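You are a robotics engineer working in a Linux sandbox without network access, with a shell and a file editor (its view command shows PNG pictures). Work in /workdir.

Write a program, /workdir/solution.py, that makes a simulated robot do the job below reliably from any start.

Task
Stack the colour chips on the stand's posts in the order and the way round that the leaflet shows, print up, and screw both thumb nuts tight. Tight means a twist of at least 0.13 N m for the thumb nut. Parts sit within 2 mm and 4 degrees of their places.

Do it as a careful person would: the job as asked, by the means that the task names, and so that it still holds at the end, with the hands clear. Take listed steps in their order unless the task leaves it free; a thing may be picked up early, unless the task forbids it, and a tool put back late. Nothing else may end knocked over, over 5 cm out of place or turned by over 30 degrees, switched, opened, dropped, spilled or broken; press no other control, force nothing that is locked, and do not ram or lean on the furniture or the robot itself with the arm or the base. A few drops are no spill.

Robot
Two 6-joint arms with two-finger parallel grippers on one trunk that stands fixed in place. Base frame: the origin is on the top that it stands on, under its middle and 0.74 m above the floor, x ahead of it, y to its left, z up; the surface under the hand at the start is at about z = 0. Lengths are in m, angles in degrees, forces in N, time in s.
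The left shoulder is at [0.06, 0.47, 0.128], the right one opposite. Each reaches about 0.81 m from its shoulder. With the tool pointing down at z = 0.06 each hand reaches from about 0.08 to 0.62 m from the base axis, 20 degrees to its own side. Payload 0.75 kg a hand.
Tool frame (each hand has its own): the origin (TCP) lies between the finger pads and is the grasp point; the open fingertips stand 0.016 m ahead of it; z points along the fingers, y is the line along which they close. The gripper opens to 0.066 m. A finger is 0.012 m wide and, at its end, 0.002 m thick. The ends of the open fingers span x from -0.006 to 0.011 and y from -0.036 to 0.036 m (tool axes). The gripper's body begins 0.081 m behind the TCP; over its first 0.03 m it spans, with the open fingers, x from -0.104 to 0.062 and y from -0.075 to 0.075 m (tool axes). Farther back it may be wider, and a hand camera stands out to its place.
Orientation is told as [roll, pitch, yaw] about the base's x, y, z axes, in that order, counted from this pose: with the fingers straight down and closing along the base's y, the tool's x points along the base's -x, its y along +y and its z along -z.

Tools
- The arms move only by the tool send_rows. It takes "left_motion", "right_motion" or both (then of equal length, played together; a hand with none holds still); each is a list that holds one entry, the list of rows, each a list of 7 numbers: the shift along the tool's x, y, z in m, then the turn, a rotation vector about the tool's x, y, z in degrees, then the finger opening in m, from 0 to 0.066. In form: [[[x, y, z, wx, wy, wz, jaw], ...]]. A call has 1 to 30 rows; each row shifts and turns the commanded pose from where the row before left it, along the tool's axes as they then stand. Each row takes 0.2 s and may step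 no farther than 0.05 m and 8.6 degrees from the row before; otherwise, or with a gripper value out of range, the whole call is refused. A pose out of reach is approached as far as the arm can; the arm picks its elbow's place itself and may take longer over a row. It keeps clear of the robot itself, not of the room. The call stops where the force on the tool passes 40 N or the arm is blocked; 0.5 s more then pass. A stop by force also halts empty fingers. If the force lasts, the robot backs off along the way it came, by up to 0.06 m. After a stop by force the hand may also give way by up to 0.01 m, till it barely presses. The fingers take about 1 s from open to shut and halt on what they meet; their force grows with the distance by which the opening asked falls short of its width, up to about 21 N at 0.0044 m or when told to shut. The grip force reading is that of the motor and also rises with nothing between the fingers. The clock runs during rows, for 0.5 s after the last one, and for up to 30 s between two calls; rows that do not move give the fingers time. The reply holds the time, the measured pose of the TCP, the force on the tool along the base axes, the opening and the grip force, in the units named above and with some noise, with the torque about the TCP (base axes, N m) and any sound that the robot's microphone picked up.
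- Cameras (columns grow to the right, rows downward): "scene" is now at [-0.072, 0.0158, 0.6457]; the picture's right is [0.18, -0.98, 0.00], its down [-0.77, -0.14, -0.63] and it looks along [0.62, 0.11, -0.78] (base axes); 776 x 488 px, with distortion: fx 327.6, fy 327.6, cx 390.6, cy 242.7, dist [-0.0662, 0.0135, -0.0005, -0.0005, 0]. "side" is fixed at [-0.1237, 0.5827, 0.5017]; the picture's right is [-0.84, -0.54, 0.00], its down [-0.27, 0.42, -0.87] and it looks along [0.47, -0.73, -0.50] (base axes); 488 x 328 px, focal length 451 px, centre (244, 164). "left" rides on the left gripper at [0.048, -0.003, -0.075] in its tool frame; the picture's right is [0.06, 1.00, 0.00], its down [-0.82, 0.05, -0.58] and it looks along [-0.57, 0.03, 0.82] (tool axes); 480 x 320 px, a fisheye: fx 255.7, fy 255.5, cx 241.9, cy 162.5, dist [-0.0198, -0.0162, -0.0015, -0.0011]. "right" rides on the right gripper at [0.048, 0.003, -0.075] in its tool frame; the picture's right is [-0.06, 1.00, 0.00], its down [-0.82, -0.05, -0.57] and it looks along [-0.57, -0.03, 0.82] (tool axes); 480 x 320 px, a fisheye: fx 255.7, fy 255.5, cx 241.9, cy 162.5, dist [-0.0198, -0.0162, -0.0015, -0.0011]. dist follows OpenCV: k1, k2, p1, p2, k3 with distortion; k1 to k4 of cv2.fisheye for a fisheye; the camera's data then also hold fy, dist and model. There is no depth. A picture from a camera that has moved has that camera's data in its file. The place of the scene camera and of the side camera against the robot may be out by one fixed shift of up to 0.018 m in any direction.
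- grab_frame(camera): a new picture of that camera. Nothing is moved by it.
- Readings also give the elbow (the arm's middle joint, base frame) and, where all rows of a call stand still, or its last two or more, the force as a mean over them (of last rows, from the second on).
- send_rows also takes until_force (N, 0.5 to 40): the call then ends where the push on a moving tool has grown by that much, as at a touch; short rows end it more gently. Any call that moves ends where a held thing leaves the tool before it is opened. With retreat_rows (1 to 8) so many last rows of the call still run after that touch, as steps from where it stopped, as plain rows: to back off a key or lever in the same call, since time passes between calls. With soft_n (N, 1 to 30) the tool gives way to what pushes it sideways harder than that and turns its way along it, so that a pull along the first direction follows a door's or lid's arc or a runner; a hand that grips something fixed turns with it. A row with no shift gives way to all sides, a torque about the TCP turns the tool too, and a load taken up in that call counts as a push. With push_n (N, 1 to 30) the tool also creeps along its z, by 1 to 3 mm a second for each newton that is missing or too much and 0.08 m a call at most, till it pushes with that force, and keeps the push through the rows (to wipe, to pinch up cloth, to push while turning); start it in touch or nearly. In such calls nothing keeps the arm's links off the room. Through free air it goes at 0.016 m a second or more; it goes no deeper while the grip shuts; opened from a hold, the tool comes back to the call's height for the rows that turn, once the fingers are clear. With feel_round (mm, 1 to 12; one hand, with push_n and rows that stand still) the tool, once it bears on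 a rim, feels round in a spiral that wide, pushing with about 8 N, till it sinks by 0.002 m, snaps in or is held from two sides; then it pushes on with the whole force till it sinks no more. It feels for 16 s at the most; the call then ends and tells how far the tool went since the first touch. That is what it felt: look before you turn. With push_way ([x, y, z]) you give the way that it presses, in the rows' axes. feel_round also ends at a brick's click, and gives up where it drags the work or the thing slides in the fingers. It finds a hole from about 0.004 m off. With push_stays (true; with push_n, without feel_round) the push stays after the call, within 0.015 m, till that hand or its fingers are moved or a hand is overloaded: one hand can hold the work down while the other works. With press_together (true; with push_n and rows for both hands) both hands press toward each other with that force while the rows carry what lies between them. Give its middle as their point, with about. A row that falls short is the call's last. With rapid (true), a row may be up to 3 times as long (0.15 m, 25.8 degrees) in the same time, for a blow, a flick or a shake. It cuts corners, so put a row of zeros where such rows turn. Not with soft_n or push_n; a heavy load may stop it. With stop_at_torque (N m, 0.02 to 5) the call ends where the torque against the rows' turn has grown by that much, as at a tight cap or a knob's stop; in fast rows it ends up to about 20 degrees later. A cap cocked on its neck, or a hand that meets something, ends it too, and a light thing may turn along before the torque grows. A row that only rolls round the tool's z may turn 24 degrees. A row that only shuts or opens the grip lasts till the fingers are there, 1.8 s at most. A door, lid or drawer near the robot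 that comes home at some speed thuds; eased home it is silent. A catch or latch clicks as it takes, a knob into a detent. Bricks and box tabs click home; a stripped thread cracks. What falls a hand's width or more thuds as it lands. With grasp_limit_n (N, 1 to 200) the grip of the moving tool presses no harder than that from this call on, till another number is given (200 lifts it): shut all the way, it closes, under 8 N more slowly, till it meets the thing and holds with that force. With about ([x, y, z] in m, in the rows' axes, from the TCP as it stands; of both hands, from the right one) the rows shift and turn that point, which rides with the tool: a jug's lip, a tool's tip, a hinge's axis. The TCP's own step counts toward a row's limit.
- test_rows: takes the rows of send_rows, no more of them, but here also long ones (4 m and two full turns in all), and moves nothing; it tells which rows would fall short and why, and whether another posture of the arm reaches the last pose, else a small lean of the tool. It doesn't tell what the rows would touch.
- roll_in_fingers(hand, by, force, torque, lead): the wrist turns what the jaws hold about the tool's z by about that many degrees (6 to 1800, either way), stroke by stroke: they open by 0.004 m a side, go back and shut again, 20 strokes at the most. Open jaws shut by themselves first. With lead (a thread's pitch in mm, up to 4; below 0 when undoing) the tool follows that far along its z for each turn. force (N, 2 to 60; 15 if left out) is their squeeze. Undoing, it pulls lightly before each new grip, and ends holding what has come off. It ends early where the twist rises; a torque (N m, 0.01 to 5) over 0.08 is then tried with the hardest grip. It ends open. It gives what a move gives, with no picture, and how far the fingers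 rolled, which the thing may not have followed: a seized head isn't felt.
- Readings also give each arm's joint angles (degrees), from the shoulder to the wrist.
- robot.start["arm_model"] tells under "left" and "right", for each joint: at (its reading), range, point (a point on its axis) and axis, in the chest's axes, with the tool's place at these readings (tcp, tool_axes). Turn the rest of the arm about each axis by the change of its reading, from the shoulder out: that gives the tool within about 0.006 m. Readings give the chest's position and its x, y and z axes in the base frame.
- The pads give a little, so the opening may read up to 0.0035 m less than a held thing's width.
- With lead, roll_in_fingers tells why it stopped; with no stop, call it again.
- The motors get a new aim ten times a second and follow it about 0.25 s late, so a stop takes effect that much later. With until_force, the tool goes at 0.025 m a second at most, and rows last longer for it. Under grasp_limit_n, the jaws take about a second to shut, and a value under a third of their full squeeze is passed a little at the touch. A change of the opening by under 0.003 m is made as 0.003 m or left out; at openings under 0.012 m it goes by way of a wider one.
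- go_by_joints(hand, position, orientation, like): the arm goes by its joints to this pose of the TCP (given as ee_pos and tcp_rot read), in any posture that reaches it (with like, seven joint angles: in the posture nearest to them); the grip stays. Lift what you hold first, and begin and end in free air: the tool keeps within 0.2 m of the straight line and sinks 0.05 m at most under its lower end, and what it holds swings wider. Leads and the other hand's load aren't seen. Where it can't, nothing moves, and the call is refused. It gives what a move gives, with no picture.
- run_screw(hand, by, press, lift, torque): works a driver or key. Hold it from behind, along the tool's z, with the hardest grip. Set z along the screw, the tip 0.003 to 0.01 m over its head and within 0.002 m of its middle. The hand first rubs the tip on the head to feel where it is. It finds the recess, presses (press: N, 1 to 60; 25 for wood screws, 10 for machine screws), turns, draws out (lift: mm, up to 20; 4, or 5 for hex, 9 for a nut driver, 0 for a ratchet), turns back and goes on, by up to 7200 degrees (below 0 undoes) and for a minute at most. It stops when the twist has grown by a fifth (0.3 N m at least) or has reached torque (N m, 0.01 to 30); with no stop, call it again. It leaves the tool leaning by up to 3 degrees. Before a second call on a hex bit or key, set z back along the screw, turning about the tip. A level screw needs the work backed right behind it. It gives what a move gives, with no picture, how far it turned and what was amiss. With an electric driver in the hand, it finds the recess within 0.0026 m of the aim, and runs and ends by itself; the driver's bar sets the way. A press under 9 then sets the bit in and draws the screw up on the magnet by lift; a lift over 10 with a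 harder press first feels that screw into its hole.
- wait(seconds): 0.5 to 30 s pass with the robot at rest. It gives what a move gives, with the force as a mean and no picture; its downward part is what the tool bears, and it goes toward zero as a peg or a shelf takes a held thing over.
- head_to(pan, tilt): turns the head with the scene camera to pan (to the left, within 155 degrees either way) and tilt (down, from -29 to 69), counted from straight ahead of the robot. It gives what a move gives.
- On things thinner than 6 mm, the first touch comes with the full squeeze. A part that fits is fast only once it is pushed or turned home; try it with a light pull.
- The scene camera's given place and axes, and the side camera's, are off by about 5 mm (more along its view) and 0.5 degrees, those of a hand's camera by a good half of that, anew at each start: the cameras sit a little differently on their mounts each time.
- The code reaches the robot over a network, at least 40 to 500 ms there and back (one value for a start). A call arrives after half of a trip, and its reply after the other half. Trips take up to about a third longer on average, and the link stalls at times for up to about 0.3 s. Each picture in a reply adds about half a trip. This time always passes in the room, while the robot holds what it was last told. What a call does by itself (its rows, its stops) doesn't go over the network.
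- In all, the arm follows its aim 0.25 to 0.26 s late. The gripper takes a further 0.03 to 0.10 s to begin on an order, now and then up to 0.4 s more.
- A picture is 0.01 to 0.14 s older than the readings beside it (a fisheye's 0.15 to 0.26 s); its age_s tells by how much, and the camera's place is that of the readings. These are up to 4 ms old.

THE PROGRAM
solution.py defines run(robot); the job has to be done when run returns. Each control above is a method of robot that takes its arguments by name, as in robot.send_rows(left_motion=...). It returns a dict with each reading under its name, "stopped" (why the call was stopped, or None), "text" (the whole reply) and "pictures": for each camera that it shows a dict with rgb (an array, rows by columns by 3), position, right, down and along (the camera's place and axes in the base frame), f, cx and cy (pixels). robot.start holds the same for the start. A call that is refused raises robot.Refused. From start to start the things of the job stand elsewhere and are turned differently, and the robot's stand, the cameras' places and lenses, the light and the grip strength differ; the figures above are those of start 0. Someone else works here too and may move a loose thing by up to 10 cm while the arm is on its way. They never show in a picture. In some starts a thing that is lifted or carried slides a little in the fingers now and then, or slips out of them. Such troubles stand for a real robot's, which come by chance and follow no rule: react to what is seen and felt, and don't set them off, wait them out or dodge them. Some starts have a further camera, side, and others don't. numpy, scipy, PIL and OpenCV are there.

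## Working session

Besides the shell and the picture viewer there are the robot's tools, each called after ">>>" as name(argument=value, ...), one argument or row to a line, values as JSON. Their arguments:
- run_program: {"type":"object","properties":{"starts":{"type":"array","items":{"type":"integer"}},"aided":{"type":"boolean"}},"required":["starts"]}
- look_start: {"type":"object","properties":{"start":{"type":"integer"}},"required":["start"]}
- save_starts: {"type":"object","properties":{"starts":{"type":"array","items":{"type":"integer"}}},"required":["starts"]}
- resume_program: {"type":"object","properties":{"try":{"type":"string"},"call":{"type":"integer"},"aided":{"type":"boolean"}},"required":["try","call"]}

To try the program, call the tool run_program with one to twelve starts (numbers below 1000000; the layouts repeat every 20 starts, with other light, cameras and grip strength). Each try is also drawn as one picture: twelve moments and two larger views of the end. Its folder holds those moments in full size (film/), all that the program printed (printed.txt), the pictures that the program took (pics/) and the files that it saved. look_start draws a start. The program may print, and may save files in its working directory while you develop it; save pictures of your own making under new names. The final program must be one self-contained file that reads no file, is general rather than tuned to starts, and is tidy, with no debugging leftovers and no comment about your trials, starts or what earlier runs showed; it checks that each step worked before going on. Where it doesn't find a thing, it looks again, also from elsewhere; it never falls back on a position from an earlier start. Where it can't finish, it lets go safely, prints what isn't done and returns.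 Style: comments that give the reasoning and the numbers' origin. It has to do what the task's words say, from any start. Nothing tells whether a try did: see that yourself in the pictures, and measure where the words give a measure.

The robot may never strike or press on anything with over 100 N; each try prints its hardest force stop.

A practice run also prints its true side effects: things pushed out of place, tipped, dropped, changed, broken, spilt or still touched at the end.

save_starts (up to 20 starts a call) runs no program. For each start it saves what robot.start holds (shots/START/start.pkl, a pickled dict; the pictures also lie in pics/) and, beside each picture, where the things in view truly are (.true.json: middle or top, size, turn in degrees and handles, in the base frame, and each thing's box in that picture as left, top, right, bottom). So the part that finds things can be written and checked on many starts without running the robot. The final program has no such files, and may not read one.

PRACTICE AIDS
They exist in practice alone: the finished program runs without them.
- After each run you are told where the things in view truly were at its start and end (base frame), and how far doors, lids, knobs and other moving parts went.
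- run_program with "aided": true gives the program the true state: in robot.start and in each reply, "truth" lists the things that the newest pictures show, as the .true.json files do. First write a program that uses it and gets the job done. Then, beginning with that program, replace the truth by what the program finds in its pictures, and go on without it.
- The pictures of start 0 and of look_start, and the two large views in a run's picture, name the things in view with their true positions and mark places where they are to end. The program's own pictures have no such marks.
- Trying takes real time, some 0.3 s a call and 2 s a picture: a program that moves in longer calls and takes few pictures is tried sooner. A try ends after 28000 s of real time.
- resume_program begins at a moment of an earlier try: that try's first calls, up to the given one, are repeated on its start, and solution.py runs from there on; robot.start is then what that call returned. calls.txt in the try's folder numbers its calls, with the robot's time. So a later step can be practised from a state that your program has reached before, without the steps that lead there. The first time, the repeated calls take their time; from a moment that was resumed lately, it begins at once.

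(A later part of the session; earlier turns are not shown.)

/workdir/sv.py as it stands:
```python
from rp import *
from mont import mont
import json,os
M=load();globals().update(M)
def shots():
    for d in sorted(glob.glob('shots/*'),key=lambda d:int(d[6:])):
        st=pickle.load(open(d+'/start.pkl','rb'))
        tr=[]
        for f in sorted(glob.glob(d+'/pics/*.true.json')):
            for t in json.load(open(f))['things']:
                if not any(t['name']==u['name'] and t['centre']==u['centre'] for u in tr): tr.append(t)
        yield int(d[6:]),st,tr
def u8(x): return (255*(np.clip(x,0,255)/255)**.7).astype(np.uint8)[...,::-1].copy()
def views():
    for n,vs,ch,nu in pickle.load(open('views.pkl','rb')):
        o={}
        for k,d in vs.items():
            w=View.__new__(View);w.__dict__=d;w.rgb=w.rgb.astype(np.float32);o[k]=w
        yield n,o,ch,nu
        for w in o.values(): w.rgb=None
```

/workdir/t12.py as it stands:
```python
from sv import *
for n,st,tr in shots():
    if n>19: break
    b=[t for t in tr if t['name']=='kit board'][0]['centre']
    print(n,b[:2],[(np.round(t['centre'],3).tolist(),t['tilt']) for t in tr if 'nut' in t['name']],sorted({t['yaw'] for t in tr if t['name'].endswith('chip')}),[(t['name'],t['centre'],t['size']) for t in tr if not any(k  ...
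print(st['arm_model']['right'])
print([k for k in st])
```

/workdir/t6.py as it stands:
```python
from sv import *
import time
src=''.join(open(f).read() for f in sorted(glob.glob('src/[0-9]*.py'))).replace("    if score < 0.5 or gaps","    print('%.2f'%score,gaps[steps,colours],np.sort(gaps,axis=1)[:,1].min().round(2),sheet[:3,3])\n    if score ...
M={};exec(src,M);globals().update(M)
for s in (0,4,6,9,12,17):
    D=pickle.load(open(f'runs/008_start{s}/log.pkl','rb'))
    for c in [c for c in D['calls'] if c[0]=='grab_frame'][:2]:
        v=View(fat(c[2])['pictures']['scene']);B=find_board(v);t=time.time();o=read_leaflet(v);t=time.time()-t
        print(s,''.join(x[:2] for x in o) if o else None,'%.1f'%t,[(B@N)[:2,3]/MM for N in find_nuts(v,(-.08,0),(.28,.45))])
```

```bash
cd /workdir && for d in runs/008*; do echo $d; grep -E "^slow|stand \[" $d/printed.txt | grep -A1 "^slow" | grep -v "^--" | sed -E 's/.*stand (\[.*\])$/      stand \1/; s/ F \[[^]]*\]//; s/ None.*//; s/lead \[.* ([-0-9.]+) *\] M \[.* ([-0-9.]+) *\] op/lead \1 Mz \2 op/' | tail -n +8 | head -22 | paste -sd' ' | sed 's/slow/\n/g' | cut -c1-130; done
```

```text
runs/008_start0

 2136 t 135.9 lead 0.6 Mz 0.04 op 0.0243 tool [ 0.13 -1.04  4.5 ] 
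 2151 t 137.8 lead 0.37 Mz 0.09 op 0.0243 tool [-0.08 -0.88  4.4 ] 
 2166 t 139.9 lead 0.53 Mz 0.07 op 0.0243 tool [-0.26 -0.71  4.4 ] 
 2181 t 141.8 lead 1.08 Mz 0.14 op 0.0243 tool [-0.53 -0.65  4.5 ] 
 2196 t 143.8 lead 1.6 Mz 0.25 op 0.0243 tool [-0.59 -0.41  4.5 ] 
 2200 t 145.1 lead 1.52 Mz 0.24 op 0.0243 tool [-0.57 -0.4   4.5 ]       stand [-13.59  -1.18   0.11] 
 2204 t 146.9 lead 1.95 Mz 0.23 op 0.0245 tool [-0.64 -0.06  4.35]       stand [-13.55  -1.16   0.11] 
 2208 t 148.6 lead 2.21 Mz 0.37 op 0.0247 tool [-1.62 -0.17  4.32]       stand [-13.46  -1.15   0.14] 
 2212 t 150.4 lead 2.34 Mz 0.33 op 0.0247 tool [-2.26 -0.37  4.4 ]       stand [-13.36  -1.08   0.14] 
 2216 t 152.1 lead 1.11 Mz 0.12 op 0.0247 tool [-3.62 -0.07  4.33]       stand [-13.21  -0.98   0.09] 
 2231 t 154.5 lead 1.02 Mz 0.15 op 0.0234 tool [-7.06  1.18  4.64] 
 2246 t 156.4 lead 0.77 Mz 0.11 op 0.0211 tool [-9.48  3.78  4.67] 
 2261 t 158.4 lead 1.56 Mz 0.23 op 0.0146 tool [-14.44   8.56   4.93] 
 2265 t 159.7 lead 0.81 Mz 0.06 op 0.0122 tool [-13.98   9.12   5.54]       stand [-11.52  -1.31   0.11] 
 2280 t 162.4 lead 0. Mz -0.01 op 0.0 tool [-16.28  11.78   6.72] stopped in row 6 (right hand): the held thing left the tool; the
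 2295 t 164.3 lead 0.04 Mz -0.02 op 0.0 tool [-17.46  12.55   6.72]
runs/008_start12

 2136 t 127.0 lead 0.51 Mz -0.01 op 0.02 tool [-9.29  6.73  2.  ] 
 2151 t 128.8 lead 0.61 Mz 0.02 op 0.02 tool [-11.4    8.22   2.03] 
 2166 t 130.7 lead 0.92 Mz 0.17 op 0.02 tool [-13.19  10.01   1.63] 
 2181 t 132.5 lead 1.08 Mz 0.13 op 0.02 tool [-14.87  11.41   1.94] 
 2196 t 134.4 lead 0.69 Mz 0.04 op 0.0197 tool [-14.19  10.6    2.04] 
 2211 t 136.2 lead 0.4 Mz 0.03 op 0.0194 tool [-12.47   9.54   2.11] 
 2226 t 138.1 lead 0.13 Mz 0.02 op 0.0194 tool [-10.47   9.34   2.14] 
 2241 t 139.9 lead 0.49 Mz -0.06 op 0.0194 tool [-6.49  6.64  2.01] 
 2256 t 141.8 lead 1.46 Mz 0.11 op 0.0192 tool [-3.21  4.38  1.82] 
 2260 t 143.0 lead 1.75 Mz 0.16 op 0.0192 tool [-2.8   4.7   1.84]       stand [-16.41  -4.29   0.29] 
 2264 t 144.5 lead 1.64 Mz 0.17 op 0.0192 tool [-2.28  4.37  1.59]       stand [-16.41  -4.29   0.29] 
 2268 t 146.6 lead 0. Mz 0.03 op 0.0 tool [-7.71  8.6   3.44] stopped in row 3 (right hand): the held thing left the tool; the com
 2283 t 148.7 lead 0.47 Mz 0.1 op 0.0 tool [-8.35  9.95  3.59] 
 2298 t 150.5 lead 0.57 Mz 0.07 op 0.0 tool [-8.93 11.36  3.8 ] 
 2313 t 152.3 lead 0.33 Mz 0.1 op 0.0 tool [-9.26 11.7   3.83] 
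 2328 t 154.2 lead 0.35 Mz 0.06 op 0.0 tool [-8.44 10.31  3.66]       stand [-10.21  -9.14   3.64]
runs/008_start17

 2136 t 126.3 lead 0.45 Mz 0.09 op 0.0228 tool [ 0.47 -1.89  1.53] 
 2151 t 128.2 lead 0.66 Mz 0.08 op 0.0226 tool [ 0.03 -1.41  1.12] 
 2166 t 130.0 lead 0.4 Mz -0.01 op 0.0226 tool [-0.34 -1.28  1.  ] 
 2181 t 131.8 lead 0.75 Mz 0.03 op 0.0226 tool [-0.68 -1.02  0.88] 
 2196 t 133.7 lead 0.58 Mz 0.03 op 0.0226 tool [-0.9  -0.72  0.77] 
 2211 t 135.5 lead 1.2 Mz 0.15 op 0.0224 tool [-0.88 -0.49  0.88] 
 2215 t 136.8 lead 1.48 Mz 0.16 op 0.0224 tool [-0.99 -0.35  0.78]       stand [-11.86  -2.84   0.75] 
 2219 t 138.3 lead 1.94 Mz 0.19 op 0.0224 tool [-1.32  0.08  0.51]       stand [-11.9   -2.81   0.76] 
 2223 t 139.8 lead 1.6 Mz 0.16 op 0.0224 tool [-1.31  0.21  0.63]       stand [-11.82  -2.77   0.7 ] 
 2227 t 141.3 lead 2.41 Mz 0.36 op 0.0224 tool [-1.21  0.38  0.67]       stand [-11.85  -2.7    0.68] 
 2231 t 142.8 lead 2.46 Mz 0.32 op 0.0224 tool [-0.73  0.17  0.73]       stand [-11.51  -4.27  -2.03] 
 2235 t 144.3 lead 1.92 Mz 0.29 op 0.0224 tool [-1.01  0.46  0.54]       stand [-11.32  -6.28  -5.93] 
 2239 t 145.8 lead 1.87 Mz 0.29 op 0.0226 tool [-0.75  0.1   0.69]       stand [-10.54  -8.22  -9.16] 
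 2243 t 147.3 lead 2.18 Mz 0.33 op 0.0226 tool [-0.58  0.4   0.33]       stand [ -9.83 -10.04 -12.28]
runs/008_start4

 2136 t 146.9 lead 0.3 Mz 0.0 op 0.0223 tool [ 0.84 -2.03  2.01] 
 2151 t 149.0 lead 0.52 Mz 0.03 op 0.0223 tool [ 0.27 -1.87  1.82] 
 2166 t 151.1 lead 0.5 Mz 0.03 op 0.0223 tool [-0.31 -1.69  1.73] 
 2181 t 153.1 lead 0.34 Mz 0.02 op 0.0223 tool [-0.79 -1.4   1.52] 
 2196 t 155.2 lead 0.53 Mz 0.03 op 0.0223 tool [-0.97 -0.97  1.43] 
 2211 t 157.3 lead 0.94 Mz 0.11 op 0.0223 tool [-1.23 -0.43  1.32] 
 2226 t 159.4 lead 1.46 Mz 0.18 op 0.0223 tool [-1.58 -0.09  1.2 ] 
 2230 t 160.9 lead 1.72 Mz 0.24 op 0.0223 tool [-1.59  0.13  1.21]       stand [-14.4    0.92  -0.75] 
 2234 t 163.0 lead 2.27 Mz 0.38 op 0.0227 tool [-2.28  0.34  0.85]       stand [-14.35   0.99  -0.77] 
 2238 t 165.2 lead 2.48 Mz 0.37 op 0.0227 tool [-1.34  0.68  0.91]       stand [-13.61   0.01  -3.11] 
 2242 t 167.3 lead 2.62 Mz 0.37 op 0.0227 tool [-1.89  1.41  0.79]       stand [-13.08   0.27  -4.28] 
 2246 t 169.4 lead 2.14 Mz 0.33 op 0.023 tool [-2.68  0.75  0.78]       stand [-13.02   0.19  -4.32] 
 2250 t 171.6 lead 1.48 Mz 0.26 op 0.023 tool [-3.22  0.99  0.77]       stand [-13.08   0.12  -4.44] 
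 2254 t 173.7 lead 1.52 Mz 0.21 op 0.0227 tool [-3.15  0.88  0.85]       stand [-13.09   0.    -4.44] 
 2258 t 175.8 lead 0.77 Mz 0.14 op 0.0223 tool [-3.55  1.03  0.6 ]
runs/008_start6

 2136 t 124.6 lead 0.38 Mz 0.05 op 0.0226 tool [-0.45  1.35 -0.01] 
 2151 t 126.4 lead 0.02 Mz 0.01 op 0.0226 tool [-1.1   2.55 -0.  ] 
 2166 t 128.2 lead 0.47 Mz 0.12 op 0.0226 tool [-1.52  2.77 -0.11] 
 2181 t 130.1 lead 0.84 Mz 0.12 op 0.0226 tool [-1.9   3.33 -0.31] 
 2196 t 131.9 lead 0.9 Mz 0.09 op 0.0219 tool [-3.15  4.52 -0.32] 
 2211 t 133.7 lead 1.81 Mz 0.3 op 0.0219 tool [-3.04  5.48 -0.02] 
 2215 t 134.9 lead 1.89 Mz 0.28 op 0.0221 tool [-2.03  5.21 -0.21]       stand [-17.59  -3.37   0.87] 
 2219 t 136.4 lead 1.66 Mz 0.31 op 0.0221 tool [ 0.24  4.04 -0.61]       stand [-17.59  -3.37   0.87] 
 2223 t 137.8 lead 1.71 Mz 0.19 op 0.0221 tool [ 1.43  3.34 -0.69]       stand [-17.59  -3.37   0.87] 
 2227 t 139.3 lead 1.77 Mz 0.29 op 0.0221 tool [ 1.95  3.46 -0.62]       stand [-17.59  -3.37   0.87] 
 2231 t 140.8 lead 1.58 Mz 0.31 op 0.0221 tool [ 2.38  3.26 -0.68]       stand [-17.59  -3.37   0.87] 
 2235 t 142.2 lead 1.44 Mz 0.26 op 0.0222 tool [ 1.74  4.   -0.91]       stand [-17.59  -3.37   0.87] 
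 2239 t 143.7 lead 0.61 Mz 0.17 op 0.0219 tool [ 0.27  4.51 -0.98]       stand [-17.59  -3.37   0.87] 
 2254 t 145.7 lead 1.05 Mz 0.17 op 0.0208 tool [-2.23  6.62 -0.74] 
 2269 t 147.5 lead 0.75 Mz 0.1 op 0.0175 tool [-3.32  7.69 -0.84]
runs/008_start9

 2136 t 137.7 lead 0.07 Mz 0.02 op 0.0 tool [ 5.76 -3.17  9.89] 
 2151 t 139.7 lead 0.56 Mz 0.0 op 0.0 tool [ 5.37 -3.86  9.73] 
 2166 t 141.8 lead 0.71 Mz 0.03 op 0.0 tool [ 5.75 -3.03  9.88] 
 2181 t 143.9 lead 0.51 Mz 0.01 op 0.0 tool [ 5.75 -3.21  9.79] 
 2196 t 145.9 lead 0.29 Mz -0.02 op 0.0 tool [ 5.57 -3.5   9.81] 
 2211 t 147.9 lead 0.46 Mz 0.01 op 0.0 tool [ 5.49 -3.48  9.82] 
 2226 t 149.9 lead 0.23 Mz 0.0 op 0.0 tool [ 6.58 -3.95  9.3 ] 
 2241 t 152.0 lead 0.14 Mz 0.0 op 0.0 tool [ 6.59 -4.15  8.61] 
 2256 t 154.1 lead 0.48 Mz 0.05 op 0.0 tool [ 6.32 -5.15  8.76] 
 2271 t 156.1 lead 0.29 Mz 0.04 op 0.0 tool [ 7.11 -3.44  8.86] 
 2286 t 158.1 lead 0.51 Mz 0.04 op 0.0 tool [ 6.83 -3.45  8.87] 
 2301 t 160.2 lead 0.19 Mz -0.02 op 0.0 tool [ 6.86 -3.86  8.89] 
 2316 t 162.2 lead 0.21 Mz 0.06 op 0.0 tool [ 6.27 -3.89  9.  ] 
 2331 t 164.2 lead 0.49 Mz 0.02 op 0.0 tool [ 6.39 -4.31  9.02]       stand [-12.54   3.87   0.15]
```

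```bash
cd /workdir && sed -i "s/,t\['size'\])/)/" t12.py && python3 t12.py; python3 t6.py 2>&1 | cut -c1-200 | grep -o "\[[^]]*\]$" | head -24 | paste -sd' '
```

```text
0 [0.345, -0.055] [([0.156, -0.011, 0.007], 0), ([0.133, -0.103, 0.007], 0)] [-90.0] [('teal t-shirt', [0.447, 0.468, 0.044])]
1 [0.345, -0.055] [([0.097, -0.093, 0.007], 0), ([0.141, -0.163, 0.007], 0)] [-90.0] []
2 [0.345, -0.105] [([0.154, -0.076, 0.007], 0), ([0.15, -0.14, 0.007], 0)] [-90.0] []
3 [0.345, -0.055] [([0.144, -0.054, 0.007], 0), ([0.14, -0.109, 0.007], 0)] [-90.0] []
4 [0.345, -0.055] [([0.101, -0.1, 0.007], 0), ([0.195, -0.267, 0.01], 34)] [-90.0] []
5 [0.345, -0.155] [([0.107, -0.272, 0.007], 0), ([0.133, -0.106, 0.007], 0)] [-90.0] []
6 [0.345, -0.155] [([0.16, -0.249, 0.007], 0), ([0.213, -0.176, 0.015], 0)] [-90.0] []
7 [0.295, -0.055] [([0.083, -0.089, 0.007], 0), ([0.129, -0.261, 0.007], 0)] [-90.0] []
8 [0.345, -0.055] [([0.112, -0.021, 0.007], 0), ([0.146, -0.11, 0.007], 0)] [-90.0] [('teal t-shirt', [0.447, 0.468, 0.044])]
9 [0.345, -0.055] [([0.142, -0.004, 0.007], 0), ([0.152, -0.158, 0.007], 0)] [-90.0] []
10 [0.345, -0.105] [([0.152, -0.073, 0.007], 0), ([0.127, -0.173, 0.007], 0)] [-90.0] [('teal t-shirt', [0.447, 0.418, 0.044])]
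11 [0.345, -0.155] [([0.159, -0.198, 0.007], 0), ([0.092, -0.21, 0.007], 0)] [-90.0] []
12 [0.345, -0.155] [([0.12, -0.132, 0.007], 0), ([0.174, -0.139, 0.007], 0)] [-90.0] []
13 [0.345, -0.055] [([0.139, -0.067, 0.007], 0), ([0.157, -0.148, 0.007], 0)] [-90.0] [('teal t-shirt', [0.447, 0.468, 0.044])]
14 [0.345, -0.155] [([0.122, -0.165, 0.007], 0), ([0.157, -0.091, 0.007], 0)] [-90.0] []
15 [0.345, -0.155] [([0.123, -0.156, 0.007], 0), ([0.195, -0.249, 0.01], 35)] [-90.0] []
16 [0.345, -0.055] [([0.111, -0.142, 0.007], 0), ([0.167, -0.04, 0.007], 0)] [-90.0] []
17 [0.345, -0.055] [([0.206, -0.047, 0.015], 0), ([0.093, -0.152, 0.007], 0)] [-90.0] []
18 [0.345, -0.055] [([0.195, 0.005, 0.01], 34), ([0.138, -0.199, 0.007], 0)] [-90.0] [('teal t-shirt', [0.447, 0.468, 0.044])]
19 [0.345, -0.155] [([0.207, -0.216, 0.015], 0), ([0.148, -0.201, 0.007], 0)] [-90.0] []
{'at': [61.28, 23.01, 0.0, 53.36, 0.13, 104.66, 61.09], 'range': [[-175.0, 175.0], [-104.0, 70.0], [0.0, 0.0], [2.0, 178.0], [-175.0, 175.0], [-105.0, 126.0], [-175.0, 175.0]], 'point': [[0.06, -0.47, -0.048], [0.06, -0.47, 0.0], [0.06, -0.47, 0.0], [0.1427, -0.3191, 0.2529], [0.2361, -0.1486, 0.3], [0.2828, -0.0634, 0.3235], [0.2817, -0.065, 0.2188]], 'axis': [[0.0, 0.0, 1.0], [-0.877, 0.4806, 0.0], [0.0, 0.0, 0.0], [-0.877, 0.4806, 0.0], [0.4671, 0.8523, 0.2355], [-0.8772, 0.4801, 0.0022], [-0.0106, -0.0149, -0.9998]], 'slides': [False, False, False, False, False, False, False], 'tcp': [0.2808, -0.0664, 0.1238], 'tool_axes': [[-0.9999, -0.003, 0.0098], [-0.0031, 0.9999, -0.0148], [-0.0098, -0.0149, -0.9998]]}
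['stopped', 'text', 'time_s', 'left_ee_pos', 'left_tcp_rot', 'left_ft_force', 'left_moment', 'left_opening', 'left_finger_force', 'left_joint angles', 'left_elbow', 'right_ee_pos', 'right_tcp_rot', 'right_ft_force', 'right_moment', 'right_opening', 'right_finger_force', 'right_joint angles', 'right_elbow', 'chest position', 'chest axes', 'head pan, tilt', 'pictures', 'arm_model']
[0.31 0.17 0.27] [0.31 0.17 0.27] [0.3  0.26 0.27] [0.3  0.26 0.27] [0.32 0.21 0.27] [0.32 0.21 0.27] [0.32 0.18 0.27] [0.32 0.18 0.27] [0.33 0.2  0.27] [0.33 0.2  0.27] [0.32 0.24 0.27] [0.32 0.24 0.27]
```

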